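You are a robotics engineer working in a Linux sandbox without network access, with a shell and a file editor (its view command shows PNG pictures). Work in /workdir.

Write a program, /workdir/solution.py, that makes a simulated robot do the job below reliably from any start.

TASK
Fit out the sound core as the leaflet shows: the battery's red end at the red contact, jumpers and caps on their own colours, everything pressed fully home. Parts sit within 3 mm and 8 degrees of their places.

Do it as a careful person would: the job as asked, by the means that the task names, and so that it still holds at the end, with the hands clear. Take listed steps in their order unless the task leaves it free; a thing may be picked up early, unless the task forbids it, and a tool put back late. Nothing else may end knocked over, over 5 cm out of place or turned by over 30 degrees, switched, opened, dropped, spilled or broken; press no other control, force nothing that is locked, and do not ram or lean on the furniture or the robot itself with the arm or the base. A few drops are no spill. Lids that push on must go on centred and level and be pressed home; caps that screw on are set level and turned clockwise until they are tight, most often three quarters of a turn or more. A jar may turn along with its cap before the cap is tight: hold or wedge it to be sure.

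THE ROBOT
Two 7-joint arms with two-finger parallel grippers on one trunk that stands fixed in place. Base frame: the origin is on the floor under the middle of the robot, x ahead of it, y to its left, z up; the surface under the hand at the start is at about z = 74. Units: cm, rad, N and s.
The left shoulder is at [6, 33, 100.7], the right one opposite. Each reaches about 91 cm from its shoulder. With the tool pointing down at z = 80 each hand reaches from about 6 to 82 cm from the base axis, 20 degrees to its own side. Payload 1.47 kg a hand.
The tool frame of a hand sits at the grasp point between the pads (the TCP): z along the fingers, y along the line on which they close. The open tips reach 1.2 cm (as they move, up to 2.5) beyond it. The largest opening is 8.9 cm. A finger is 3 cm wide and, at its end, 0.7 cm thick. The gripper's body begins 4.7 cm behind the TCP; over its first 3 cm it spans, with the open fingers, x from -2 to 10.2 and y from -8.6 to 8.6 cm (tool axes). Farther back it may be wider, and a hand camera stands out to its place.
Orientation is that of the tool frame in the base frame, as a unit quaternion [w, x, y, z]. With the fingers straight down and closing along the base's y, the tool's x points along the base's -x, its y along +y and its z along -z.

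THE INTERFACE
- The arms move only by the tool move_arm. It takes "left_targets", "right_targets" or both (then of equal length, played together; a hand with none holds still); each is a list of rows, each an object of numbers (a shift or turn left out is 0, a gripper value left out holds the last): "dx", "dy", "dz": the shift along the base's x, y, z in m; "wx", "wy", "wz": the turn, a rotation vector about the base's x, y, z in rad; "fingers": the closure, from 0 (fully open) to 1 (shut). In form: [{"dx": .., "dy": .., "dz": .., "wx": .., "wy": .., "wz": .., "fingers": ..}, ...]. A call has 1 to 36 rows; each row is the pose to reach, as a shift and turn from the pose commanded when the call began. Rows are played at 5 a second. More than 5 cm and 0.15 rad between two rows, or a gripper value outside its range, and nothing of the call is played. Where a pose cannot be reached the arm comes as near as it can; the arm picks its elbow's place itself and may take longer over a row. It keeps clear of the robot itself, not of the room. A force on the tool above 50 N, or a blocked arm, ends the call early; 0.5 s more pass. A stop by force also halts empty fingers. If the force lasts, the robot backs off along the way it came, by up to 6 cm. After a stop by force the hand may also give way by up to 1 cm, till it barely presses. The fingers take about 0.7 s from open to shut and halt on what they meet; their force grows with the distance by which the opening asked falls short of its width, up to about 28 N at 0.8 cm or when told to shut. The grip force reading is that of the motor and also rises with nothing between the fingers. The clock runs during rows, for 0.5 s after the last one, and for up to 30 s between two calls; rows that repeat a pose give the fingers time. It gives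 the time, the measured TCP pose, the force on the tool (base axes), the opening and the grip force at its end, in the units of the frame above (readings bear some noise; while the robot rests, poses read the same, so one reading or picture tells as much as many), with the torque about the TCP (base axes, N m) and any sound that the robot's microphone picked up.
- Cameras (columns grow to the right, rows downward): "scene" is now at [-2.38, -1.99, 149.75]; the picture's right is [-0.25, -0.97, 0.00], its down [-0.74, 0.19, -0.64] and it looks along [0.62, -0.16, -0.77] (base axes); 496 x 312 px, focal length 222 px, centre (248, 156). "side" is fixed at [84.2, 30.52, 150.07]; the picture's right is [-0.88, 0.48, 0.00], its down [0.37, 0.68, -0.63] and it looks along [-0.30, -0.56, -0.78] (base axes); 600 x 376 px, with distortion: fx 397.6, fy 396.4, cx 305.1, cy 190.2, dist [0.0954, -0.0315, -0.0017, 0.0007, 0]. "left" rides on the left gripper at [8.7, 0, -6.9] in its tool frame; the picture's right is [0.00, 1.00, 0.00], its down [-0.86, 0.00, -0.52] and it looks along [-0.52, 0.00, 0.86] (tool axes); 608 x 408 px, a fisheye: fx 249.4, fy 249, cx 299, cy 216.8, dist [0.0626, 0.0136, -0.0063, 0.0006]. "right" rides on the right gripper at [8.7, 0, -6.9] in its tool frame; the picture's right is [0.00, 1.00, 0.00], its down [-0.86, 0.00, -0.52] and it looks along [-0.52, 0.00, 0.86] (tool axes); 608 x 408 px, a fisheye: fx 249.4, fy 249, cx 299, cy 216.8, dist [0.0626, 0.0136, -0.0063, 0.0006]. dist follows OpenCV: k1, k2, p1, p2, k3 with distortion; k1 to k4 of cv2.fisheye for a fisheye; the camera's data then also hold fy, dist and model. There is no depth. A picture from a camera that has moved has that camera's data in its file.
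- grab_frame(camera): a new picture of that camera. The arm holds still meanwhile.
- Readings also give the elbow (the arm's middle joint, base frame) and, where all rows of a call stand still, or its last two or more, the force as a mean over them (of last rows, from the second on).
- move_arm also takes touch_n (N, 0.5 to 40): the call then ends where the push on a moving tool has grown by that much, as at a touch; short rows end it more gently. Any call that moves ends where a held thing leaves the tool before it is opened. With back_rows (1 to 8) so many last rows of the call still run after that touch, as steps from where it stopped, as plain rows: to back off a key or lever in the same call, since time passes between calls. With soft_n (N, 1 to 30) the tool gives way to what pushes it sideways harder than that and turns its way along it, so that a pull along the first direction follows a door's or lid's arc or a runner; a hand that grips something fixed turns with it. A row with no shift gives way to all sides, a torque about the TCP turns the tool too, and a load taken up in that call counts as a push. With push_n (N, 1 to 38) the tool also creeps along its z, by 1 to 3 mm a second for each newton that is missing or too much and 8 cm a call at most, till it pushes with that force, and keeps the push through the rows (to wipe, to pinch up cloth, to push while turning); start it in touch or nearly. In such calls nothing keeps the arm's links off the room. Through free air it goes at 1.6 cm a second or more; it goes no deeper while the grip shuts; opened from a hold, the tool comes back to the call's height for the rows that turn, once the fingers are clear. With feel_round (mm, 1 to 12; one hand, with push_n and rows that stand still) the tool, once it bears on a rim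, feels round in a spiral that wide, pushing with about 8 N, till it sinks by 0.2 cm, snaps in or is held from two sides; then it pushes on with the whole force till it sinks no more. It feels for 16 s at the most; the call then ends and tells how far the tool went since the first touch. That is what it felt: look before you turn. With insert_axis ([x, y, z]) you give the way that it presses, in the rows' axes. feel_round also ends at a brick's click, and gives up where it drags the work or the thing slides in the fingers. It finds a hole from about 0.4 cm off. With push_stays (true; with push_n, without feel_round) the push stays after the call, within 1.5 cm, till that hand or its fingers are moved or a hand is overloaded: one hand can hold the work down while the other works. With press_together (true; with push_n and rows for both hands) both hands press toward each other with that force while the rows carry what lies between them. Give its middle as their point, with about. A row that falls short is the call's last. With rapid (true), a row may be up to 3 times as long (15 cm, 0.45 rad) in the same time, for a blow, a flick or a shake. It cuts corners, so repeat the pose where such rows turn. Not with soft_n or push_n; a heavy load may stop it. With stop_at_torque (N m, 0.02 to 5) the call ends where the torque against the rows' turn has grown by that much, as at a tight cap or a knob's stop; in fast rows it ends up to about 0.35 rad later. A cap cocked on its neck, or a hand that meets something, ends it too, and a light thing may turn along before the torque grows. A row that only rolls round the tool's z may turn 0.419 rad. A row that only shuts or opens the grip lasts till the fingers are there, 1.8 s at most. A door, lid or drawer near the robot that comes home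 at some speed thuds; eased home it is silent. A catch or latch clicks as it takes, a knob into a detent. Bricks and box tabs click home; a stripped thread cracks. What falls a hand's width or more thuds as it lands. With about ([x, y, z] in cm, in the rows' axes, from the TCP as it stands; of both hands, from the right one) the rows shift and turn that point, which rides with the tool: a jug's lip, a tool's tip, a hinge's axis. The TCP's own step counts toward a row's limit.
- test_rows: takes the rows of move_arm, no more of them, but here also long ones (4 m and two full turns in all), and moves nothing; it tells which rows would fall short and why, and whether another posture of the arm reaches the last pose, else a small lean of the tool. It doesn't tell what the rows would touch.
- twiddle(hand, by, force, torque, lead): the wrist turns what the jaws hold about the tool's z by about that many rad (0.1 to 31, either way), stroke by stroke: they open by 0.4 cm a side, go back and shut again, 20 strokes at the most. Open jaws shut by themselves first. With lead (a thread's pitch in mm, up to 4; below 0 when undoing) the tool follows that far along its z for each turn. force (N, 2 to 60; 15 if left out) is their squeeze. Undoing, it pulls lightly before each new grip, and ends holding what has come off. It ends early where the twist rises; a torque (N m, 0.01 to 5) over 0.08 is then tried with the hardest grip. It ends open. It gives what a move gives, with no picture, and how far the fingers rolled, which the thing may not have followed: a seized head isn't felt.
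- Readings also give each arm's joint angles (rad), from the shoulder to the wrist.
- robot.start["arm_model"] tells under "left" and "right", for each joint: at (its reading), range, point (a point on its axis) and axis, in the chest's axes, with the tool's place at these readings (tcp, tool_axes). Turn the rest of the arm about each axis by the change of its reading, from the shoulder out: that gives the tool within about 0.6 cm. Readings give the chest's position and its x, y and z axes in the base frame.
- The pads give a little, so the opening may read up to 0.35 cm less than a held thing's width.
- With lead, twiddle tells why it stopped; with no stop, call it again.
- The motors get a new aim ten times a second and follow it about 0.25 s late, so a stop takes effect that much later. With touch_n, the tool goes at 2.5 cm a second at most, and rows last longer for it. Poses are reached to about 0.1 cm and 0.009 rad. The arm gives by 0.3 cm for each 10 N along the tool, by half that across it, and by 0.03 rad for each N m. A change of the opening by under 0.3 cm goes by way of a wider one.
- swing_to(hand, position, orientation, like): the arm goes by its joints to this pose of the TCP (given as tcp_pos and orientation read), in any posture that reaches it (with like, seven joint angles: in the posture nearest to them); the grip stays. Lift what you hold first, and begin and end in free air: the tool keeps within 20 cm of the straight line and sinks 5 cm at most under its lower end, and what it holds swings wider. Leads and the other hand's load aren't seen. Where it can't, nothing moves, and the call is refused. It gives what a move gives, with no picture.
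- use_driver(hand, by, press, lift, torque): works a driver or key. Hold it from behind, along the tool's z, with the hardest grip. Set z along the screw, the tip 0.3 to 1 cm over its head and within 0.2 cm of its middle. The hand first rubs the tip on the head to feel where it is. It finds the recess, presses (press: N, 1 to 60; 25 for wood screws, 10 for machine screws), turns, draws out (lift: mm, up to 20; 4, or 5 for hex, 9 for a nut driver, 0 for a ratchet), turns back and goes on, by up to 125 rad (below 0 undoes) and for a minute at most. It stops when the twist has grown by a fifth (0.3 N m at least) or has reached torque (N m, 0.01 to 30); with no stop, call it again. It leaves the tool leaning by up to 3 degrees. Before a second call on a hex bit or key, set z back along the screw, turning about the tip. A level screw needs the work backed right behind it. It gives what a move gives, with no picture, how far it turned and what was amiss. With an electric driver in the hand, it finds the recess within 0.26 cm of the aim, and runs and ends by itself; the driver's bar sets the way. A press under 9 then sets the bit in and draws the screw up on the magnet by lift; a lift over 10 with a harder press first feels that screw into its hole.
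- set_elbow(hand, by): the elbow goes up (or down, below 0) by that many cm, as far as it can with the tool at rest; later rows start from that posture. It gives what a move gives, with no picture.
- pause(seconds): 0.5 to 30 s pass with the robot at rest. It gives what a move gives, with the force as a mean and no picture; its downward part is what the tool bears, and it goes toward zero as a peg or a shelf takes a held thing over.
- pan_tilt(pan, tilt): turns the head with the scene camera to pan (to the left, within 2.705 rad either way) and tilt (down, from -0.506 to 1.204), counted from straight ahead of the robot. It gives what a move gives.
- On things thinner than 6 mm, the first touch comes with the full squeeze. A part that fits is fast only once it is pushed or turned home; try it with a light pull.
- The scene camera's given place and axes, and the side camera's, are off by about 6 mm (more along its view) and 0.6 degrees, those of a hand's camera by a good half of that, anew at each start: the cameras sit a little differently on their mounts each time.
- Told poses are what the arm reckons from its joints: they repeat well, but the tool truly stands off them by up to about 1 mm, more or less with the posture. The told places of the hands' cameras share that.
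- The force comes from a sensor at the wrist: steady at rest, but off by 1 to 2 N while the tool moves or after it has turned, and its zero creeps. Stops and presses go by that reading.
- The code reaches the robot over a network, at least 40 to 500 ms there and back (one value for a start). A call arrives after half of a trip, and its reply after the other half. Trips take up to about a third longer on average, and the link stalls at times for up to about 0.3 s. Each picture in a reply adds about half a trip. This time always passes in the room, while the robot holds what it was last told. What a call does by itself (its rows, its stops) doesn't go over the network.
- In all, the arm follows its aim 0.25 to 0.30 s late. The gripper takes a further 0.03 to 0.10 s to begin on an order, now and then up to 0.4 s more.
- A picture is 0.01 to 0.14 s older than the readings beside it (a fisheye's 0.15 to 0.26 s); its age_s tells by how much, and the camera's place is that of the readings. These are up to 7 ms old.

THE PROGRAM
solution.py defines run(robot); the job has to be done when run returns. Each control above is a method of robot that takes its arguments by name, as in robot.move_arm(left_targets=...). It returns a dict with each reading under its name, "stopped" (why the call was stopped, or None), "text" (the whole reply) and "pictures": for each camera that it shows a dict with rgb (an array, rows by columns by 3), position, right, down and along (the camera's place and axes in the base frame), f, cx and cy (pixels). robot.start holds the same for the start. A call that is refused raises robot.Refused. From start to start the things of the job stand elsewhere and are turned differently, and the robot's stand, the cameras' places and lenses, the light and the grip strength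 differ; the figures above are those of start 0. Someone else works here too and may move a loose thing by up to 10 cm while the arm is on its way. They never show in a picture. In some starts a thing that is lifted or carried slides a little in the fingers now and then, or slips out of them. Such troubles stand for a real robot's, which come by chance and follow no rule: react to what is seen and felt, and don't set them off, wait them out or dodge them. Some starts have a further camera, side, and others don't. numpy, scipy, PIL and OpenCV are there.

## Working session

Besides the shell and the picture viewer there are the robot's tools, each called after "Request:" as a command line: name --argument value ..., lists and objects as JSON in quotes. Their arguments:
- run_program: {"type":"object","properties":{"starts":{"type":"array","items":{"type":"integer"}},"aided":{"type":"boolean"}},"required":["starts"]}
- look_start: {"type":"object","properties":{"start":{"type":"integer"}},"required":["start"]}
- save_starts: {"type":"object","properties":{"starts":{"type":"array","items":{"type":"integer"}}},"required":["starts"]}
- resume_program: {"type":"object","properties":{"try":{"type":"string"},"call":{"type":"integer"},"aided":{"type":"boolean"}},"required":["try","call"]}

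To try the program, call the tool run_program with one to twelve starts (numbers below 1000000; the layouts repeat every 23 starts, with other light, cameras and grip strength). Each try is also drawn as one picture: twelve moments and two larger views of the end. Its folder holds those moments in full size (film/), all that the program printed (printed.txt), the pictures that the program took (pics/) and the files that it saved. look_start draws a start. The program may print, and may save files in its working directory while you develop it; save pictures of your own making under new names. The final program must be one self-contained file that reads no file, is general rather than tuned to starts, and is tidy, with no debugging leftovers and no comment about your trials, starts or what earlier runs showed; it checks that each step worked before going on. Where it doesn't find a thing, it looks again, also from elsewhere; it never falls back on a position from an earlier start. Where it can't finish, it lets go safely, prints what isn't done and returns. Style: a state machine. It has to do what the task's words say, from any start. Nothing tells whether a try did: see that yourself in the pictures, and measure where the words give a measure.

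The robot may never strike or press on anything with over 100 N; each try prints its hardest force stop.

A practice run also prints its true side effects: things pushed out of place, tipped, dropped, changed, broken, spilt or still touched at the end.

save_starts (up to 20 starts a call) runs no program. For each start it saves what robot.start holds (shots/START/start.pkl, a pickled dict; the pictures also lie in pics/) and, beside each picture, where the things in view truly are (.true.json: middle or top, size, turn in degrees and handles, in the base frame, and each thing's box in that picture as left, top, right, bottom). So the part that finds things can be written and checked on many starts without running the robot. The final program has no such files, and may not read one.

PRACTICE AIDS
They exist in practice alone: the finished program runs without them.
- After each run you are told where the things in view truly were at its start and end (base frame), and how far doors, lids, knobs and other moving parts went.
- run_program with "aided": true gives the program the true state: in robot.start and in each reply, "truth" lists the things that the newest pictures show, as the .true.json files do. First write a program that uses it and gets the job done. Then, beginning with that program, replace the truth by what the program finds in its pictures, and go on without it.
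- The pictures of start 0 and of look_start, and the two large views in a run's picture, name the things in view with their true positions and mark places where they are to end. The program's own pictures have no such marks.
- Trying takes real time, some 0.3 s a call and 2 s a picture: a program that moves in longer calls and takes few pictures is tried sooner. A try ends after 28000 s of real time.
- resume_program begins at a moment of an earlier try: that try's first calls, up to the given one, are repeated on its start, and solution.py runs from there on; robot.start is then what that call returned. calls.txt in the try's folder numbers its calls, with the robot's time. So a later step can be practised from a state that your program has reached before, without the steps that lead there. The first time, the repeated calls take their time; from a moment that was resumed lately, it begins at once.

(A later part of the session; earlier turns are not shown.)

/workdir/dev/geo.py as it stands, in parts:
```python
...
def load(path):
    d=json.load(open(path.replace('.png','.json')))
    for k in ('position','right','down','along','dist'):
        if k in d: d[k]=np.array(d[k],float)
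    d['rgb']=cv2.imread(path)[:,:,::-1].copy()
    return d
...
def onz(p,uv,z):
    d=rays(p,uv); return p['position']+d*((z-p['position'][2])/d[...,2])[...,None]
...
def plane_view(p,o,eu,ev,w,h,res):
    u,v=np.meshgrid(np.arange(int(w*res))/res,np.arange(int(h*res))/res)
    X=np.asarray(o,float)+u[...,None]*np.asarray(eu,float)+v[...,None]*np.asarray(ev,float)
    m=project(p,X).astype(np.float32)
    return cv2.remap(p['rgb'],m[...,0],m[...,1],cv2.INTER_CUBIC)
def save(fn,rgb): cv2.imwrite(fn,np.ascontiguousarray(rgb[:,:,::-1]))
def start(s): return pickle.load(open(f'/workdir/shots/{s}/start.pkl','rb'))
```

Request:
run_program --starts '[0,2,9,16,19,8]' --aided true

```text
start 0: the program ran to its end; ended at 894 s after 604 calls; force stops 0; side effects: none; picture: runs/006_start0/film.png
truly, at the start (base frame, cm): speaker middle [75.2, -5.6, 75.3], turned 176.0 degrees; lens block middle [46.7, -36.6, 75.3], turned 171.0 degrees; copper light module middle [46.9, -14.6, 75.2], turned 40.0 degrees; purple crystal middle [67.4, -32.9, 76.4], turned 143.0 degrees; crystal cage middle [46.1, -51.0, 75.9], turned -4.0 degrees; green battery middle [61.4, 13.0, 76.0], turned 36.0 degrees; battery clip middle [47.2, -3.1, 75.1], turned 143.0 degrees; battery clip middle [47.4, 10.2, 74.5], turned -112.0 degrees; sound card middle [51.1, -22.2, 76.0], turned 131.0 degrees; red jumper middle [66.6, 3.9, 76.1], turned -84.0 degrees; white jumper middle [65.8, 1.1, 76.1], turned -95.0 degrees; cutoff pin middle [69.7, -42.4, 76.1], turned -91.0 degrees; switch block middle [47.4, -43.0, 75.8], turned 50.0 degrees; orange button cap middle [42.7, -32.6, 74.6], turned 133.0 degrees; blue button cap middle [63.0, -34.2, 75.7], turned -141.0 degrees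; core spine middle [60.8, -15.2, 76.2], turned -90.0 degrees
truly, at the end (base frame, cm): speaker middle [75.2, -5.6, 75.3], turned 176.0 degrees; lens block middle [46.7, -36.6, 75.3], turned 171.0 degrees; copper light module middle [46.9, -14.6, 75.2], turned 40.0 degrees; purple crystal middle [67.4, -32.9, 76.4], turned 143.0 degrees; crystal cage middle [46.1, -51.0, 75.9], turned -4.0 degrees; green battery middle [61.4, 13.0, 76.0], turned 36.0 degrees; battery clip middle [47.2, -3.1, 75.1], turned 143.0 degrees; battery clip middle [47.4, 10.2, 74.5], turned -112.0 degrees; sound card middle [51.1, -22.2, 76.0], turned 131.0 degrees; red jumper middle [66.6, 3.9, 76.1], turned -84.0 degrees; white jumper middle [65.8, 1.1, 76.1], turned -95.0 degrees; cutoff pin middle [69.7, -42.4, 76.1], turned -91.0 degrees; switch block middle [47.4, -43.0, 75.8], turned 50.0 degrees; orange button cap middle [42.7, -32.6, 74.6], turned 133.0 degrees; blue button cap middle [63.0, -34.2, 75.7], turned -141.0 degrees; folded green t-shirt middle [45.9, 80.5, 77.1], turned -89.0 degrees
 [-0.08 -0.12 -0.14] None dt 1.9 dq [ 0.    0.   -0.   -0.    0.01 -0.   -0.01]
left go [66.6  -1.07 80.38] err [-0.02  0.09  0.1 ] [-0.08  0.08 -0.02] None [] t 854.5 q [0.372, 0.84, 0.03, 1.374, 0.648, 0.827, 1.536]
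left go [66.58 -0.98 90.48] err [-0.02 -0.04 -0.07] [0. 0. 0.] None [] t 857.0 q [0.379, 0.703, 0.0, 1.325, 0.59, 0.993, 1.649]
left swing [47.4  5.2 90.4] err [ 0.1  -0.03  0.09] [-0.16  0.04  0.16] None dt 2.8 dq [-0.04  0.    0.04 -0.    0.    0.   -0.  ]
left go [47.4   5.23 80.38] err [-0.04  0.01 -0.1 ] [ 0.24  0.08 -0.02] None [] t 861.5 q [0.389, 0.286, 0.094, 2.274, 0.958, 0.538, 1.218]
left go [47.36  5.24 90.28] err [-0.1   0.04 -0.01] [0.   0.04 0.16] None [] t 863.3 q [0.4, 0.059, 0.047, 2.258, 0.733, 0.726, 1.484]
left swing [61.4  8.  90.4] err [-0.05 -0.08  0.02] [-0.25  0.06 -0.1 ] None dt 2.3 dq [ 0.02  0.   -0.02 -0.    0.01  0.01 -0.01]
left go [61.4   8.03 80.38] err [-0.03 -0.01  0.06] [ 0.1  -0.1  -0.06] None [] t 867.2 q [0.272, 0.595, 0.023, 1.778, 0.745, 0.757, 1.309]
left go [61.37  8.02 90.44] err [ 0.09  0.03 -0.12] [ 0.08  0.08 -0.02] None [] t 869.7 q [0.286, 0.435, -0.017, 1.735, 0.649, 0.93, 1.456]
left swing [71.8 -1.3 91.4] err [-0.03 -0.07 -0.03] [-0.07  0.09  0.19] None dt 2.4 dq [ 0.01  0.   -0.01 -0.    0.01  0.   -0.  ]
left go [71.75 -1.25 81.42] err [ 0.08 -0.01  0.09] [-0.2   0.02  0.07] None [] t 873.7 q [0.461, 0.899, -0.005, 1.257, 0.188, 0.661, 2.686]
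left go [71.83 -1.26 91.51] err [-0.05  0.04 -0.11] [ 0.04  0.1  -0.01] None [] t 875.8 q [0.471, 0.78, -0.031, 1.173, 0.18, 0.866, 2.717]
left swing [52.6  5.  91.4] err [-0.   -0.02  0.04] [-0.05  0.08  0.08] None dt 2.9 dq [ 0.04 -0.   -0.04 -0.    0.01  0.   -0.01]
left go [52.55  5.05 81.42] err [ 0.06  0.   -0.01] [-0.01  0.18  0.08] None [] t 880.4 q [0.527, 0.318, 0.019, 2.248, 0.318, 0.25, 2.606]
left go [52.61  5.05 91.41] err [-0.06  0.02 -0.08] [0. 0. 0.] None [] t 882.2 q [0.574, 0.108, -0.052, 2.194, 0.195, 0.511, 2.726]
left swing [66.6  7.8 91.4] err [-0.07 -0.07  0.  ] [-0.05  0.08  0.08] None dt 2.3 dq [ 0.02  0.   -0.02 -0.    0.02  0.   -0.01]
left go [66.55  7.85 81.42] err [-0.01  0.06 -0.05] [-0.08 -0.03 -0.01] None [] t 886.9 q [0.367, 0.618, 0.007, 1.751, 0.302, 0.469, 2.478]
left go [66.54  7.91 93.37] err [0.08 0.01 0.06] [0. 0. 0.] None [] t 889.0 q [0.4, 0.44, -0.051, 1.66, 0.246, 0.737, 2.557]
left swing [ 25  58 105] err [ 0.02 -0.01 -0.02] [-0.23 -0.11  0.23] None dt 4.9 dq [-0.03  0.    0.02 -0.    0.02  0.   -0.01]

start 2: the program ran to its end; ended at 117 s after 75 calls; force stops 0; side effects: none; picture: runs/006_start2/film.png
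truly, at the start (base frame, cm): speaker middle [57.0, 23.3, 76.4], turned 4.0 degrees; lens block middle [66.5, -40.4, 75.3], turned 82.0 degrees; copper light module middle [65.6, -4.6, 76.3], turned -141.0 degrees; purple crystal middle [50.3, -6.3, 76.4], turned 176.0 degrees; crystal cage middle [56.9, -30.5, 77.0], turned 148.0 degrees; green battery middle [50.1, 14.9, 76.0], turned 82.0 degrees; battery clip middle [45.2, 5.0, 75.1], turned 49.0 degrees; battery clip middle [67.5, 23.7, 76.2], turned -14.0 degrees; sound card middle [52.6, -23.3, 76.0], turned -178.0 degrees; red jumper middle [69.4, 5.1, 76.1], turned 117.0 degrees; white jumper middle [74.7, 0.8, 75.0], turned -176.0 degrees; cutoff pin middle [61.8, 20.8, 76.1], turned -70.0 degrees; switch block middle [73.7, 11.0, 75.9], turned -60.0 degrees; orange button cap middle [66.1, -24.5, 75.7], turned 58.0 degrees; blue button cap middle [64.1, -30.0, 75.7], turned -51.0 degrees; core spine middle [60.8, -5.2, 76.2], turned -90.0 degrees
truly, at the end (base frame, cm): speaker middle [57.0, 23.3, 76.4], turned 4.0 degrees; lens block middle [66.5, -40.4, 75.3], turned 82.0 degrees; copper light module middle [65.6, -4.6, 76.3], turned -141.0 degrees; purple crystal middle [50.3, -6.3, 76.4], turned 176.0 degrees; crystal cage middle [56.9, -30.5, 77.0], turned 148.0 degrees; green battery middle [50.1, 14.9, 76.0], turned 82.0 degrees; battery clip middle [45.2, 5.0, 75.1], turned 49.0 degrees; battery clip middle [67.5, 23.7, 76.2], turned -14.0 degrees; sound card middle [52.6, -23.3, 76.0], turned -178.0 degrees; red jumper middle [69.4, 5.1, 76.1], turned 117.0 degrees; white jumper middle [74.7, 0.8, 75.0], turned -176.0 degrees; cutoff pin middle [61.8, 20.8, 76.1], turned -70.0 degrees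; switch block middle [73.7, 11.0, 75.9], turned -60.0 degrees; orange button cap middle [66.1, -24.5, 75.7], turned 58.0 degrees; blue button cap middle [64.1, -30.0, 75.7], turned -51.0 degrees
.25 -0.14] None dt 2.0 dq [ 0.01  0.01 -0.02 -0.01  0.01  0.01 -0.01]
left go [60.37 18.33 80.09] err [ 0.05 -0.07  0.09] [ 0.16 -0.34  0.18] None [] t 81.2 q [0.072, 0.719, -0.009, 1.545, 0.579, 1.234, 0.815]
left go [60.42 18.26 90.18] err [-0.01  0.07 -0.01] [ 0.21 -0.01  0.18] None [] t 83.3 q [0.065, 0.576, -0.017, 1.484, 0.548, 1.408, 0.92]
left swing [55.6 20.8 90.1] err [-0.02 -0.02  0.  ] [ 0.16 -0.34  0.18] None dt 1.4 dq [ 0.03 -0.   -0.03  0.    0.01 -0.   -0.01]
left go [55.57 20.83 80.09] err [-0.02  0.03 -0.1 ] [-0.2   0.37 -0.1 ] None [] t 86.6 q [0.04, 0.581, -0.017, 1.78, 0.59, 1.182, 0.731]
left go [55.55 20.86 89.99] err [0.03 0.04 0.15] [ 0.04 -0.23  0.16] None [] t 88.8 q [0.035, 0.421, -0.028, 1.723, 0.548, 1.368, 0.84]
left swing [61.8 15.8 90.4] err [ 0.    0.01 -0.02] [0.   0.04 0.16] None dt 1.7 dq [ 0.    0.   -0.01 -0.    0.    0.    0.  ]
left go [61.8  15.83 80.38] err [ 0.03 -0.02  0.09] [-0.1  -0.06  0.1 ] None [] t 92.3 q [0.122, 0.562, 0.03, 1.82, 0.723, 0.817, 1.199]
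left go [61.83 15.81 90.47] err [-0.14  0.01 -0.05] [ 0.1  -0.03 -0.41] None [] t 94.4 q [0.134, 0.396, -0.003, 1.778, 0.634, 0.995, 1.337]
left swing [57.  18.3 90.4] err [0.   0.03 0.01] [-0.16 -0.2  -0.11] None dt 1.4 dq [ 0.01  0.   -0.01 -0.    0.01  0.   -0.01]
left go [57.   18.33 80.38] err [-0.03 -0.04 -0.01] [-0.08  0.12  0.14] None [] t 97.5 q [0.099, 0.428, 0.023, 2.033, 0.775, 0.775, 1.103]
left go [56.97 18.29 90.37] err [ 0.02  0.03 -0.03] [ 0.16 -0.16  0.04] None [] t 99.7 q [0.112, 0.243, -0.014, 1.993, 0.656, 0.96, 1.272]
left swing [67.  15.6 91.4] err [ 0.05 -0.02 -0.01] [ 0.11  0.13 -0.01] None dt 2.4 dq [ 0.02  0.   -0.02 -0.01  0.    0.01 -0.  ]
left go [66.95 15.65 81.42] err [-0.03  0.    0.01] [ 0.04 -0.08 -0.1 ] None [] t 104.0 q [0.23, 0.562, 0.021, 1.829, 0.367, 0.475, 2.299]
left go [66.92 15.65 91.43] err [-0.02  0.07  0.03] [ 0.04  0.1  -0.01] None [] t 106.2 q [0.264, 0.4, -0.035, 1.77, 0.304, 0.695, 2.382]
left swing [62.2 18.1 91.4] err [-0.02 -0.01  0.03] [ 0.03 -0.08  0.01] None dt 1.4 dq [ 0.03  0.   -0.04  0.    0.01  0.   -0.01]
left go [62.15 18.15 81.42] err [0.05 0.02 0.01] [ 0.03 -0.08  0.01] None [] t 109.3 q [0.218, 0.426, 0.017, 2.049, 0.452, 0.403, 2.196]
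left go [62.2  18.17 93.43] err [-0.05  0.02 -0.05] [0. 0. 0.] None [] t 111.8 q [0.267, 0.215, -0.061, 1.972, 0.318, 0.682, 2.344]
left swing [ 25  58 105] err [-0.02 -0.02  0.  ] [ 0.11 -0.    0.11] None dt 4.8 dq [-0.03 -0.    0.03  0.    0.01 -0.   -0.01]

start 9: the program ran to its end; ended at 112 s after 67 calls; force stops 0; side effects: none; picture: runs/006_start9/film.png
truly, at the start (base frame, cm): speaker middle [44.4, 24.6, 75.3], turned 51.0 degrees; lens block middle [46.1, -38.1, 75.3], turned 82.0 degrees; copper light module middle [75.3, -9.2, 75.2], turned 108.0 degrees; purple crystal middle [54.9, 4.8, 76.4], turned 155.0 degrees; crystal cage middle [49.5, -6.4, 77.0], turned 167.0 degrees; green battery middle [64.0, 24.3, 76.0], turned -12.0 degrees; battery clip middle [76.1, 27.5, 75.1], turned 42.0 degrees; battery clip middle [51.2, 11.5, 76.2], turned 100.0 degrees; sound card middle [59.1, 31.1, 75.2], turned -5.0 degrees; red jumper middle [67.5, 9.0, 76.1], turned -109.0 degrees; white jumper middle [66.6, -1.5, 76.1], turned 84.0 degrees; cutoff pin middle [65.6, 13.4, 76.1], turned -176.0 degrees; switch block middle [49.1, 2.6, 76.2], turned -37.0 degrees; orange button cap middle [55.9, -30.7, 75.7], turned 87.0 degrees; blue button cap middle [76.3, -35.7, 74.6], turned -2.0 degrees; core spine middle [60.8, -5.2, 76.2], turned -90.0 degrees
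truly, at the end (base frame, cm): speaker middle [44.4, 24.6, 75.3], turned 51.0 degrees; lens block middle [46.1, -38.1, 75.3], turned 82.0 degrees; copper light module middle [75.3, -9.2, 75.2], turned 108.0 degrees; purple crystal middle [54.9, 4.8, 76.4], turned 155.0 degrees; crystal cage middle [49.5, -6.4, 77.0], turned 167.0 degrees; green battery middle [64.0, 24.3, 76.0], turned -12.0 degrees; battery clip middle [76.1, 27.5, 75.1], turned 42.0 degrees; battery clip middle [51.2, 11.5, 76.2], turned 100.0 degrees; sound card middle [59.1, 31.1, 75.2], turned -5.0 degrees; red jumper middle [67.5, 9.0, 76.1], turned -109.0 degrees; white jumper middle [66.6, -1.5, 76.1], turned 84.0 degrees; cutoff pin middle [65.6, 13.4, 76.1], turned -176.0 degrees; switch block middle [49.1, 2.6, 76.2], turned -37.0 degrees; orange button cap middle [55.9, -30.7, 75.7], turned 87.0 degrees; blue button cap middle [76.3, -35.7, 74.6], turned -2.0 degrees
 err [0.03 0.   0.  ] [ 0.05  0.22 -0.06] None dt 2.4 dq [-0.02  0.    0.02 -0.   -0.01  0.    0.01]
left go [47.67  0.13 80.09] err [0.07 0.01 0.  ] [-0.13 -0.04 -0.22] None [] t 73.0 q [0.415, 0.492, 0.051, 1.951, 0.777, 0.909, 0.948]
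left go [47.74  0.14 90.09] err [-0.16  0.01  0.03] [ 0.14 -0.17  0.13] None [] t 74.8 q [0.415, 0.307, 0.031, 1.92, 0.691, 1.082, 1.105]
left swing [57.7 28.6 90.1] err [-0.04 -0.1   0.03] [ 0.01  0.08 -0.01] None dt 2.5 dq [ 0. -0. -0.  0. -0.  0.  0.]
left go [57.67 28.63 80.09] err [0.06 0.18 0.04] [ 0.01  0.08 -0.01] None [] t 79.8 q [-0.12, 0.653, 0.003, 1.648, 0.497, 1.278, 0.677]
left go [57.73 28.81 90.13] err [-0.01 -0.02 -0.01] [ 0.08 -0.08  0.11] None [] t 81.8 q [-0.127, 0.508, -0.002, 1.581, 0.475, 1.466, 0.768]
left swing [49.1 -2.4 90.4] err [0.08 0.06 0.04] [0.   0.04 0.16] None dt 1.9 dq [-0.02  0.    0.02  0.   -0.   -0.    0.  ]
left go [49.1  -2.37 80.38] err [-0.07 -0.11 -0.02] [-0.08 -0.08  0.02] None [] t 85.4 q [0.52, 0.414, 0.089, 2.094, 0.916, 0.501, 1.379]
left go [49.03 -2.48 90.36] err [-0.05  0.12 -0.01] [ 0.08 -0.04  0.18] None [] t 87.2 q [0.55, 0.208, 0.024, 2.084, 0.721, 0.679, 1.613]
left swing [59.1 26.1 90.4] err [ 0.01 -0.08 -0.  ] [ 0.   -0.2  -0.11] None dt 2.6 dq [-0. -0.  0.  0. -0. -0.  0.]
left go [59.1  26.13 80.38] err [0.02 0.01 0.08] [-0.08 -0.04  0.18] None [] t 91.4 q [-0.07, 0.476, 0.028, 1.943, 0.691, 0.874, 1.037]
left go [59.12 26.14 90.46] err [-0.04  0.03 -0.09] [-0.    0.04  0.16] None [] t 94.1 q [-0.065, 0.307, 0.0, 1.892, 0.609, 1.065, 1.176]
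left swing [54.3 -2.6 91.4] err [-0.01 -0.03 -0.03] [-0.06  0.1   0.23] None dt 2.9 dq [ 0.03  0.   -0.03 -0.    0.01  0.   -0.  ]
left go [54.25 -2.55 81.42] err [0.06 0.03 0.04] [-0.03  0.07 -0.02] None [] t 98.7 q [0.635, 0.456, -0.002, 2.033, 0.175, 0.311, 2.833]
left go [54.31 -2.52 91.46] err [-0.02  0.03 -0.12] [ 0.1  -0.04  0.02] None [] t 100.6 q [0.668, 0.274, -0.049, 1.976, 0.129, 0.553, 2.882]
left swing [64.3 25.9 91.4] err [ 0.01 -0.08 -0.03] [ 0.34  0.04 -0.08] None dt 2.8 dq [ 0.02  0.   -0.02 -0.   -0.    0.    0.  ]
left go [64.25 25.95 81.42] err [-0.06  0.08  0.01] [-0.18  0.01 -0.03] None [] t 105.8 q [0.054, 0.45, 0.028, 1.997, 0.483, 0.473, 2.025]
left go [64.19 26.03 93.43] err [ 0.01 -0.01  0.03] [0. 0. 0.] None [] t 107.9 q [0.094, 0.248, -0.042, 1.915, 0.361, 0.747, 2.173]
left swing [ 25  58 105] err [-0.01 -0.01  0.02] [ 0.11 -0.11  0.23] None dt 4.5 dq [-0.03 -0.    0.02  0.    0.01 -0.   -0.01]

start 16: the program ran to its end; ended at 57 s after 35 calls; force stops 2, the hardest at 50 N; side effects: none; picture: runs/006_start16/film.png
truly, at the start (base frame, cm): speaker middle [45.7, 29.2, 75.3], turned 85.0 degrees; lens block middle [75.0, -34.1, 74.5], turned 114.0 degrees; copper light module middle [56.4, -38.2, 75.2], turned -57.0 degrees; purple crystal middle [63.2, -32.3, 76.4], turned -67.0 degrees; crystal cage middle [46.3, -36.2, 75.4], turned -53.0 degrees; green battery middle [47.6, 18.8, 74.9], turned 89.0 degrees; battery clip middle [44.5, 12.7, 75.1], turned -136.0 degrees; battery clip middle [53.5, -2.0, 76.2], turned 171.0 degrees; sound card middle [47.5, -14.3, 75.4], turned -89.0 degrees; red jumper middle [71.2, 23.9, 76.1], turned -47.0 degrees; white jumper middle [67.8, 9.3, 76.1], turned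 -10.0 degrees; cutoff pin middle [56.9, -30.7, 76.1], turned -131.0 degrees; switch block middle [65.9, -10.2, 76.2], turned 88.0 degrees; orange button cap middle [55.2, -19.1, 75.7], turned 28.0 degrees; blue button cap middle [47.8, -23.7, 74.6], turned 150.0 degrees; core spine middle [60.8, -0.2, 76.2], turned -90.0 degrees
truly, at the end (base frame, cm): speaker middle [45.7, 29.2, 75.3], turned 85.0 degrees; lens block middle [75.0, -34.1, 74.5], turned 114.0 degrees; copper light module middle [56.4, -38.2, 75.2], turned -57.0 degrees; purple crystal middle [63.2, -32.3, 76.4], turned -67.0 degrees; crystal cage middle [46.3, -36.2, 75.4], turned -53.0 degrees; green battery middle [47.6, 18.8, 74.9], turned 89.0 degrees; battery clip middle [44.5, 12.7, 75.1], turned -136.0 degrees; battery clip middle [53.5, -2.0, 76.2], turned 171.0 degrees; sound card middle [47.5, -14.3, 75.4], turned -89.0 degrees; red jumper middle [71.2, 23.9, 76.1], turned -47.0 degrees; white jumper middle [67.8, 9.3, 76.1], turned -10.0 degrees; cutoff pin middle [56.9, -30.7, 76.1], turned -131.0 degrees; switch block middle [65.9, -10.2, 76.2], turned 88.0 degrees; orange button cap middle [55.2, -19.1, 75.7], turned 28.0 degrees; blue button cap middle [47.8, -23.7, 74.6], turned 150.0 degrees
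.04 -0.06  0.09] [-0.43  0.01 -0.33] None [] t 27.8 q [-0.202, -0.061, -0.003, 2.342, 0.593, 1.058, 1.019]
right swing [ 41.1 -31.   91.4] err [ 0.03  0.01 -0.04] [-0.09 -0.14  0.09] None dt 1.5 dq [-0.05  0.    0.05  0.    0.   -0.   -0.01]
right go [ 41.15 -31.05  81.42] err [-0.06  0.01  0.06] [-0.26  0.05  0.14] None [] t 31.0 q [-0.124, 0.07, 0.059, 2.424, 0.274, 0.934, 0.524]
right go [ 41.09 -31.04  91.48] err [-0.01 -0.01 -0.04] [ 0.49  0.06 -0.21] None [] t 33.0 q [-0.133, -0.12, 0.045, 2.313, 0.246, 1.236, 0.583]
right swing [ 41.3 -36.2  90.4] err [ 0.02  0.03 -0.02] [ 0.14 -0.2   0.08] None dt 1.8 dq [-0.05 -0.    0.05  0.   -0.   -0.    0.  ]
right go [ 41.33 -36.2   80.38] err [-0.01 -0.04  0.05] [0.14 0.27 0.08] None [] t 36.4 q [-0.113, 0.297, 0.045, 2.159, -0.049, 1.211, -0.038]
right go [ 41.32 -36.24  90.43] err [-0.02 -0.03 -0.01] [ 0.   -0.36 -0.  ] None [] t 38.3 q [-0.113, 0.12, 0.045, 2.07, -0.038, 1.473, -0.054]
right swing [ 44.9 -38.7  90.1] err [0.02 0.   0.01] [ 0.2   0.18 -0.07] None dt 1.7 dq [-0.14  0.    0.15 -0.   -0.01  0.01  0.01]
right go [ 44.87 -38.67  80.09] err [ 0.01  0.01 -0.01] [-0.06 -0.18  0.23] None [] t 41.7 q [-0.016, 0.298, 0.124, 2.217, -0.59, 1.101, -0.539]
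right go [ 44.88 -38.66  90.08] err [-0.07  0.02 -0.08] [ 0.17 -0.07 -0.07] None [] t 43.6 q [-0.014, 0.098, 0.141, 2.161, -0.506, 1.316, -0.682]
right swing [ 46.3 -41.2  90.4] err [ 0.03 -0.01  0.01] [ 0.18 -0.02 -0.08] None dt 1.5 dq [-0.1  -0.    0.1   0.    0.01 -0.01 -0.01]
right go [ 46.3  -41.17  80.38] err [-0.01  0.   -0.01] [-0.33  0.02  0.08] None [] t 46.8 q [0.026, 0.148, -0.021, 2.431, -0.827, 0.752, -0.897]
right go [ 46.29 -41.17  90.37] err [-0.07  0.01  0.05] [ 0.   -0.11  0.2 ] None [] t 48.8 q [0.037, -0.089, 0.005, 2.388, -0.653, 0.976, -1.122]
right swing [ 51.5 -41.4  91.4] err [-0.    0.   -0.02] [ 0.17 -0.02  0.02] None dt 2.2 dq [ 0.02 -0.   -0.02  0.   -0.   -0.   -0.  ]
right go [ 51.45 -41.35  81.42] err [-0.02 -0.02  0.  ] [ 0.03 -0.08  0.01] None [] t 52.6 q [-0.117, 0.127, -0.056, 2.475, -0.658, 0.312, -1.923]
right go [ 51.43 -41.37  93.42] err [0.   0.03 0.04] [0.23 0.03 0.13] None [] t 54.7 q [-0.099, -0.152, -0.016, 2.398, -0.36, 0.648, -2.211]
right swing [ 25 -58 105] err [ 5.89  0.17 -2.35] [-5.68  1.16 27.8 ] stopped (right hand): the force on the tool passed its limit at 50 N (the readings are from after the stop); the commanded pose is now the measured one dt 2.3 dq [ 0.16  0.07  0.02  0.04 -0.07 -0.18 -0.29]

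start 19: the program ran to its end; ended at 51 s after 39 calls; force stops 0; side effects: none; picture: runs/006_start19/film.png
truly, at the start (base frame, cm): speaker middle [63.5, 18.7, 75.3], turned -128.0 degrees; lens block middle [75.4, -24.8, 75.3], turned 95.0 degrees; copper light module middle [56.0, -59.4, 75.2], turned 171.0 degrees; purple crystal middle [44.6, -13.7, 75.3], turned 41.0 degrees; crystal cage middle [64.6, -57.1, 75.9], turned 20.0 degrees; green battery middle [69.7, -5.2, 76.0], turned -45.0 degrees; battery clip middle [45.2, 3.3, 75.1], turned 117.0 degrees; battery clip middle [53.3, 11.9, 76.2], turned -32.0 degrees; sound card middle [74.3, 12.9, 75.7], turned 41.0 degrees; red jumper middle [76.0, 5.8, 74.8], turned -117.0 degrees; white jumper middle [74.9, -8.9, 75.0], turned -75.0 degrees; cutoff pin middle [45.6, -12.4, 75.0], turned -146.0 degrees; switch block middle [48.2, -24.3, 76.1], turned 31.0 degrees; orange button cap middle [56.3, -36.6, 75.7], turned -76.0 degrees; blue button cap middle [38.9, -33.9, 74.6], turned -107.0 degrees; core spine middle [60.8, -20.2, 76.2], turned -90.0 degrees
truly, at the end (base frame, cm): speaker middle [63.5, 18.7, 75.3], turned -128.0 degrees; lens block middle [75.4, -24.8, 75.3], turned 95.0 degrees; copper light module middle [56.0, -59.4, 75.2], turned 171.0 degrees; purple crystal middle [44.6, -13.7, 75.3], turned 41.0 degrees; crystal cage middle [64.6, -57.1, 75.9], turned 20.0 degrees; green battery middle [69.7, -5.2, 76.0], turned -45.0 degrees; battery clip middle [45.2, 3.3, 75.1], turned 117.0 degrees; battery clip middle [53.3, 11.9, 76.2], turned -32.0 degrees; sound card middle [74.3, 12.9, 75.7], turned 41.0 degrees; red jumper middle [76.0, 5.8,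 74.8], turned -117.0 degrees; white jumper middle [74.9, -8.9, 75.0], turned -75.0 degrees; cutoff pin middle [45.6, -12.4, 75.0], turned -146.0 degrees; switch block middle [48.2, -24.3, 76.1], turned 31.0 degrees; orange button cap middle [56.3, -36.6, 75.7], turned -76.0 degrees; blue button cap middle [38.9, -33.9, 74.6], turned -107.0 degrees; folded green t-shirt middle [45.9, 75.5, 77.1], turned -89.0 degrees
-0.01]
right go [45.6  -7.43 80.38] err [-0.03  0.04 -0.07] [ 0.08 -0.04 -0.18] None [] t 26.5 q [0.429, 0.222, 0.03, 2.361, 1.023, 0.545, 1.14]
right go [45.57 -7.39 90.31] err [-0.04 -0.06  0.09] [-0.08 -0.19 -0.22] None [] t 27.8 q [0.428, -0.023, -0.01, 2.349, 0.75, 0.728, 1.442]
right swing [40.4 -7.2 91.4] err [ 0.01  0.04 -0.01] [ 0.18 -0.01 -0.03] None dt 1.3 dq [-0.03 -0.    0.03  0.    0.   -0.   -0.  ]
right go [40.45 -7.25 81.42] err [-0.02  0.01 -0.05] [-0.19  0.02 -0.09] None [] t 30.5 q [0.457, 0.192, 0.052, 2.292, 0.454, 0.81, 0.955]
right go [40.43 -7.24 91.37] err [ 0.01 -0.08  0.09] [-0.04 -0.1  -0.01] None [] t 31.7 q [0.445, 0.005, 0.04, 2.199, 0.375, 1.075, 1.07]
right swing [ 40.6 -12.4  90.4] err [ 0.01 -0.01  0.05] [0.28 0.02 0.16] None dt 1.7 dq [-0.04  0.    0.04 -0.   -0.01 -0.    0.  ]
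right go [ 40.63 -12.4   80.38] err [-0.06 -0.03 -0.08] [-0.2   0.02 -0.3 ] None [] t 34.8 q [0.382, 0.391, 0.045, 2.025, 0.206, 1.215, 0.314]
right go [ 40.57 -12.43  90.3 ] err [0.01 0.   0.02] [ 0.11 -0.36 -0.03] None [] t 36.0 q [0.372, 0.227, 0.049, 1.939, 0.195, 1.457, 0.358]
right swing [ 44.2 -14.9  90.1] err [-0.01  0.05  0.01] [ 0.09  0.08 -0.19] None dt 1.6 dq [-0.02  0.    0.02 -0.   -0.    0.01  0.01]
right go [ 44.17 -14.87  80.09] err [ 0.02 -0.07 -0.02] [-0.05  0.25  0.18] None [] t 39.0 q [0.559, 0.51, 0.026, 1.866, -0.281, 1.339, -0.321]
right go [ 44.19 -14.94  90.07] err [-0.01  0.02  0.  ] [ 0.03 -0.27  0.01] None [] t 40.3 q [0.559, 0.353, 0.038, 1.792, -0.267, 1.56, -0.374]
right swing [ 45.6 -17.4  90.4] err [-0.03 -0.01  0.06] [-0.16 -0.16  0.04] None dt 1.3 dq [-0.07 -0.    0.08  0.   -0.01  0.01  0.01]
right go [ 45.6  -17.37  80.38] err [ 0.02  0.03 -0.03] [ 0.    0.16 -0.04] None [] t 43.0 q [0.569, 0.328, 0.009, 2.14, -0.508, 1.042, -0.651]
right go [ 45.62 -17.34  90.35] err [-0.05 -0.06 -0.04] [0.16 0.04 0.16] None [] t 44.3 q [0.562, 0.145, 0.031, 2.073, -0.45, 1.267, -0.766]
right swing [ 50.8 -17.6  91.4] err [ 0.03 -0.07  0.03] [-0.05  0.08  0.08] None dt 1.7 dq [-0.   -0.    0.01 -0.    0.    0.   -0.  ]
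right go [ 50.75 -17.55  81.42] err [0.01 0.08 0.  ] [-0.17 -0.02 -0.18] None [] t 47.4 q [0.442, 0.211, -0.017, 2.306, -0.613, 0.586, -1.421]
right go [ 50.76 -17.47  93.42] err [-0.12  0.03 -0.09] [0.24 0.04 0.18] None [] t 48.9 q [0.433, -0.023, 0.03, 2.218, -0.433, 0.88, -1.627]
right swing [ 25 -58 105] err [-0.06  0.    0.  ] [-0.11 -0.23 -0.11] None dt 2.3 dq [-0.03 -0.01  0.02  0.    0.01 -0.   -0.01]

start 8: the program ran to its end; ended at 55 s after 39 calls; force stops 0; side effects: none; picture: runs/006_start8/film.png
truly, at the start (base frame, cm): speaker middle [65.6, 24.1, 75.3], turned 100.0 degrees; lens block middle [55.4, -34.1, 76.4], turned 91.0 degrees; copper light module middle [72.1, -22.7, 76.3], turned -170.0 degrees; purple crystal middle [61.7, -32.5, 76.4], turned 2.0 degrees; crystal cage middle [72.6, -45.6, 77.0], turned -93.0 degrees; green battery middle [45.5, 10.4, 74.9], turned -147.0 degrees; battery clip middle [50.3, -1.6, 76.2], turned -19.0 degrees; battery clip middle [60.3, 11.1, 76.2], turned 136.0 degrees; sound card middle [66.8, -12.3, 76.0], turned -104.0 degrees; red jumper middle [68.7, 8.3, 76.1], turned 169.0 degrees; white jumper middle [68.3, -5.4, 76.1], turned -74.0 degrees; cutoff pin middle [71.8, 7.4, 76.1], turned 122.0 degrees; switch block middle [74.1, 2.4, 75.8], turned -137.0 degrees; orange button cap middle [51.1, -33.3, 75.7], turned -9.0 degrees; blue button cap middle [45.6, -42.1, 74.6], turned 150.0 degrees; core spine middle [60.8, -15.2, 76.2], turned -90.0 degrees
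truly, at the end (base frame, cm): speaker middle [65.6, 24.1, 75.3], turned 100.0 degrees; lens block middle [55.4, -34.1, 76.4], turned 91.0 degrees; copper light module middle [72.1, -22.7, 76.3], turned -170.0 degrees; purple crystal middle [61.7, -32.5, 76.4], turned 2.0 degrees; crystal cage middle [72.6, -45.6, 77.0], turned -93.0 degrees; green battery middle [45.5, 10.4, 74.9], turned -147.0 degrees; battery clip middle [50.3, -1.6, 76.2], turned -19.0 degrees; battery clip middle [60.3, 11.1, 76.2], turned 136.0 degrees; sound card middle [66.8, -12.3, 76.0], turned -104.0 degrees; red jumper middle [68.7, 8.3, 76.1], turned 169.0 degrees; white jumper middle [68.3, -5.4, 76.1], turned -74.0 degrees; cutoff pin middle [71.8, 7.4, 76.1], turned 122.0 degrees; switch block middle [74.1, 2.4, 75.8], turned -137.0 degrees; orange button cap middle [51.1, -33.3, 75.7], turned -9.0 degrees; blue button cap middle [45.6, -42.1, 74.6], turned 150.0 degrees; folded green t-shirt middle [45.9, 80.5, 77.1], turned -89.0 degrees
.38] err [-0.01 -0.   -0.09] [0.08 0.19 0.22] None [] t 26.9 q [-0.356, 0.194, 0.03, 2.353, 0.646, 0.895, 0.754]
right go [ 45.59 -37.13  90.29] err [-0.06 -0.05  0.1 ] [-0.23 -0.19 -0.22] None [] t 28.5 q [-0.36, -0.026, 0.003, 2.293, 0.541, 1.134, 0.916]
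right swing [ 40.4 -36.9  91.4] err [-0.04  0.02 -0.02] [ 0.29 -0.03 -0.09] None dt 1.4 dq [-0.06 -0.    0.06  0.    0.01  0.   -0.01]
right go [ 40.45 -36.95  81.42] err [ 0.08 -0.    0.04] [-0.25  0.17 -0.06] None [] t 31.4 q [-0.278, 0.079, 0.061, 2.409, 0.216, 0.963, 0.422]
right go [ 40.53 -36.95  91.46] err [-0.05 -0.06 -0.02] [-0.1  -0.18 -0.16] None [] t 33.0 q [-0.279, -0.113, 0.049, 2.3, 0.19, 1.258, 0.473]
right swing [ 40.6 -42.1  90.4] err [-0.04  0.    0.01] [0.25 0.13 0.05] None dt 1.6 dq [-0.06  0.    0.06 -0.   -0.    0.    0.  ]
right go [ 40.63 -42.1   80.38] err [ 0.05 -0.02 -0.05] [-0.36  0.02 -0.02] None [] t 36.1 q [-0.192, 0.3, -0.003, 2.159, -0.108, 1.199, -0.126]
right go [ 40.68 -42.12  90.33] err [-0.08  0.02  0.09] [-0.14 -0.36 -0.08] None [] t 37.6 q [-0.187, 0.119, -0.003, 2.072, -0.099, 1.461, -0.15]
right swing [ 44.2 -44.6  90.1] err [ 0.09 -0.01  0.02] [-0.13 -0.13  0.07] None dt 1.6 dq [-0.09  0.    0.09 -0.   -0.01  0.    0.01]
right go [ 44.17 -44.57  80.09] err [-0.07  0.    0.04] [-0.12  0.   -0.08] None [] t 40.7 q [-0.031, 0.272, -0.005, 2.262, -0.634, 1.026, -0.63]
right go [ 44.1  -44.57  90.13] err [-0.02  0.07 -0.04] [ 0.14 -0.17  0.13] None [] t 42.3 q [-0.024, 0.063, 0.012, 2.21, -0.555, 1.25, -0.777]
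right swing [ 45.6 -47.1  90.4] err [ 0.02  0.   -0.01] [0.18 0.02 0.08] None dt 1.4 dq [ 0.04 -0.   -0.04  0.   -0.   -0.   -0.  ]
right go [ 45.6  -47.07  80.38] err [-0.02 -0.03 -0.  ] [-0.33  0.02  0.08] None [] t 45.5 q [-0.093, 0.138, -0.068, 2.454, -0.904, 0.674, -0.97]
right go [ 45.58 -47.1   90.38] err [-0.05  0.07  0.  ] [ 0.26  0.06 -0.1 ] None [] t 47.1 q [-0.077, -0.108, -0.042, 2.419, -0.698, 0.895, -1.223]
right swing [ 50.8 -47.3  91.4] err [-0.02  0.02 -0.04] [ 0.03  0.17 -0.13] None dt 2.1 dq [ 0.06  0.   -0.06 -0.   -0.01  0.01  0.01]
right go [ 50.75 -47.25  81.42] err [ 0.03 -0.04  0.05] [-0.22 -0.22  0.32] None [] t 50.7 q [-0.211, 0.14, -0.106, 2.477, -0.602, 0.251, -2.11]
right go [ 50.78 -47.29  93.47] err [-0.04  0.05 -0.03] [ 0.17  0.05 -0.09] None [] t 52.5 q [-0.201, -0.145, -0.058, 2.402, -0.325, 0.597, -2.377]
right swing [ 25 -58 105] err [-0.06 -0.01 -0.01] [0. 0. 0.] None dt 2.5 dq [ 0.03 -0.   -0.02  0.   -0.01 -0.    0.01]
```

```bash
cd /workdir; ls runs/006_start16 runs/006_start16/film; head -3 runs/006_start16/printed.txt; ls -la runs/006_start*/views.pkl; python3 - <<'E'
import sys,glob; sys.path.insert(0,'dev')
from geo import *
a=[cv2.resize(cv2.imread(f),(620,390)) for f in (sorted(glob.glob('runs/006_start16/film/*'))[i] for i in (1,-1))]
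s=start(16)['pictures']
b=[cv2.resize(s[k]['rgb'][:,:,::-1],(620,390)) for k in('right','side')]
cv2.imwrite('pics/a.png',np.vstack([np.hstack(a),np.hstack(b)]))
E
```

```text
runs/006_start16:
calls.txt
film
film.png
pics
printed.txt
solution.py
views.pkl

runs/006_start16/film:
00_0s.png
01_8s.png
02_15s.png
03_21s.png
04_26s.png
05_31s.png
06_31s.png
07_36s.png
08_42s.png
09_47s.png
10_53s.png
11_57s.png
left swing [ 25  58 105] err [ 0.01 -0.05 -0.03] [-0.23  0.    0.11] None dt 3.7 dq [-0.03  0.    0.03  0.    0.02  0.   -0.01]
right swing [ 25 -58 105] err [0.91 1.08 0.33] [-4.36  2.06  3.21] None dt 3.8 dq [-0.02 -0.04  0.09  0.03 -0.02 -0.02  0.  ]
right swing [ 51.3 -36.2  90.4] err [-22.28 -21.18  14.02] [-47.21  15.05 159.92] stopped (right hand): the force on the tool passed its limit at 50 N (the readings are from after the stop); the commanded pose is now the measured one dt 2.0 dq [-0.83 -0.4   0.09 -0.3  -0.2   1.1  -3.45]
-rw-r--r-- 1 agent agent 111736474 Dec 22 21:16 runs/006_start0/views.pkl
-rw-r--r-- 1 agent agent   5959427 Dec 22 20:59 runs/006_start16/views.pkl
-rw-r--r-- 1 agent agent   6704321 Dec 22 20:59 runs/006_start19/views.pkl
-rw-r--r-- 1 agent agent  13408444 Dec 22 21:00 runs/006_start2/views.pkl
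-rw-r--r-- 1 agent agent   6704326 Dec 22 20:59 runs/006_start8/views.pkl
-rw-r--r-- 1 agent agent  11918693 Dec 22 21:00 runs/006_start9/views.pkl
```

View /workdir/pics/a.png

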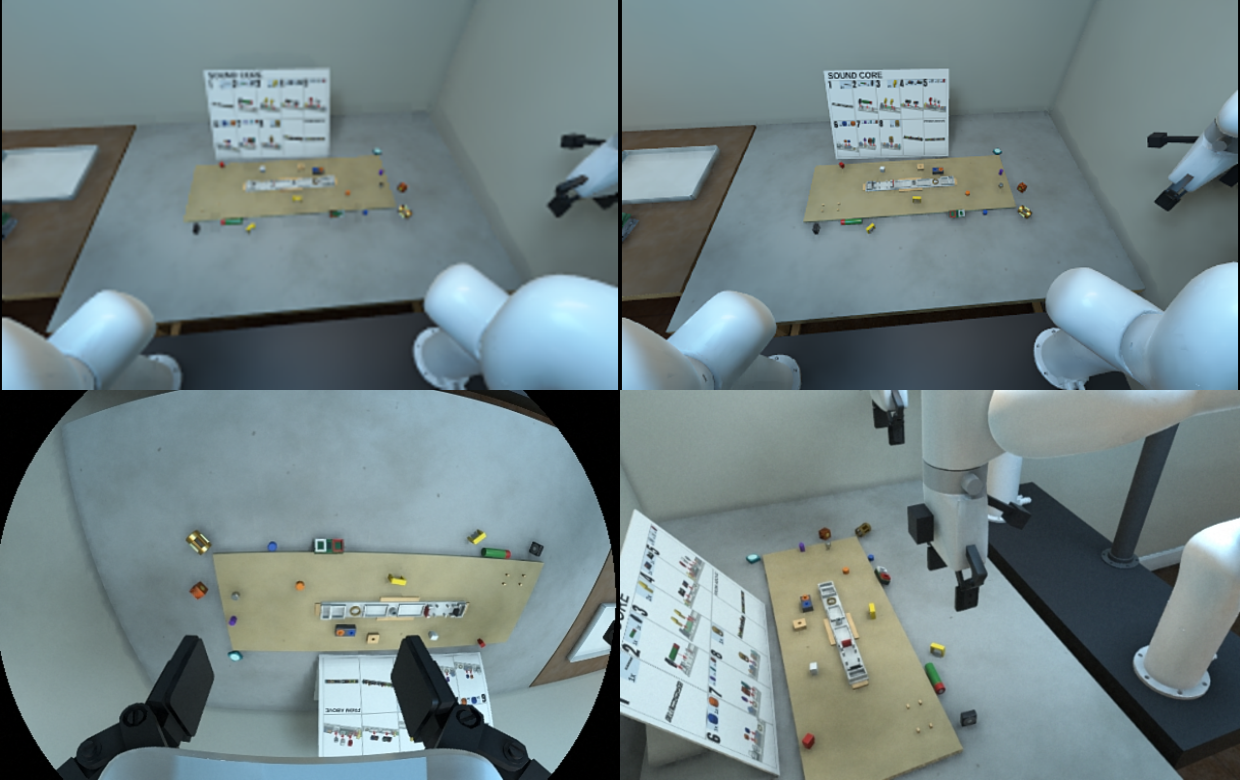

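```bash
cd /workdir; cat >> dev/geo.py <<'E'
def pinhole(p,T,half,n,up=(0,0,1)):
    a=np.asarray(T,float)-p['position']; a/=np.linalg.norm(a)
    r=np.cross(a,up); r/=np.linalg.norm(r); d=np.cross(a,r)
    return plane_view(p,np.asarray(T)-half*(r+d),r,d,2*half,2*half,n/(2*half)+1e-9)
def views(s): return pickle.load(open(f'/workdir/runs/006_start{s}/views.pkl','rb'))
E
python3 - <<'E'
import sys,glob; sys.path.insert(0,'dev')
from geo import *
for s in (0,16,3,19):
    p=start(s)['pictures']['scene']
print('wall16',onz(start(16)['pictures']['scene'],np.array([[430,110],[525,285],[136,126],[50,332]])*.8,74))
V={s:views(s) for s in(0,2,9,16,19,8)}
def row(s,name,half,idx=None,k=None):
    vs=[v for v in V[s] if v['name']==name]
    if k is not None: vs=[v for v in vs if abs(v['centre'][1]-k)<1]
    if idx is None: idx=np.linspace(0,len(vs)-1,6).round().astype(int)
    return np.hstack([(255*(pinhole(vs[i],vs[i]['centre'],half,256)/255.)**.8).astype(np.uint8) for i in idx])
save('pics/a.png',np.vstack([row(2,'speaker',2.2),row(0,'lens block',2.2),row(0,'copper light module',2.2),row(0,'purple crystal',2),row(0,'crystal cage',2.8),row(16,'crystal cage',2.8)]))
save('pics/b.png',np.vstack([row(0,'sound card',3),row(9,'sound card',3),row(9,'switch block',2.6),row(0,'red jumper',1.8),row(0,'cutoff pin',1.7),row(19,'cutoff pin',1.7)]))
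save('pics/c.png',np.vstack([row(0,'orange button cap',1.5),row(8,'blue button cap',1.5),row(0,'battery clip',2.2,k=-3.1),row(0,'battery clip',2.2,k=10.2),row(0,'green battery',3.8)]))
E
```

```text
wall16 [[100.5699648  -62.96842703  74.        ]
 [ 21.40378307 -61.08502058  74.        ]
 [100.40596995  63.31493868  74.        ]
 [ 20.31944964  61.18122295  74.        ]]
```

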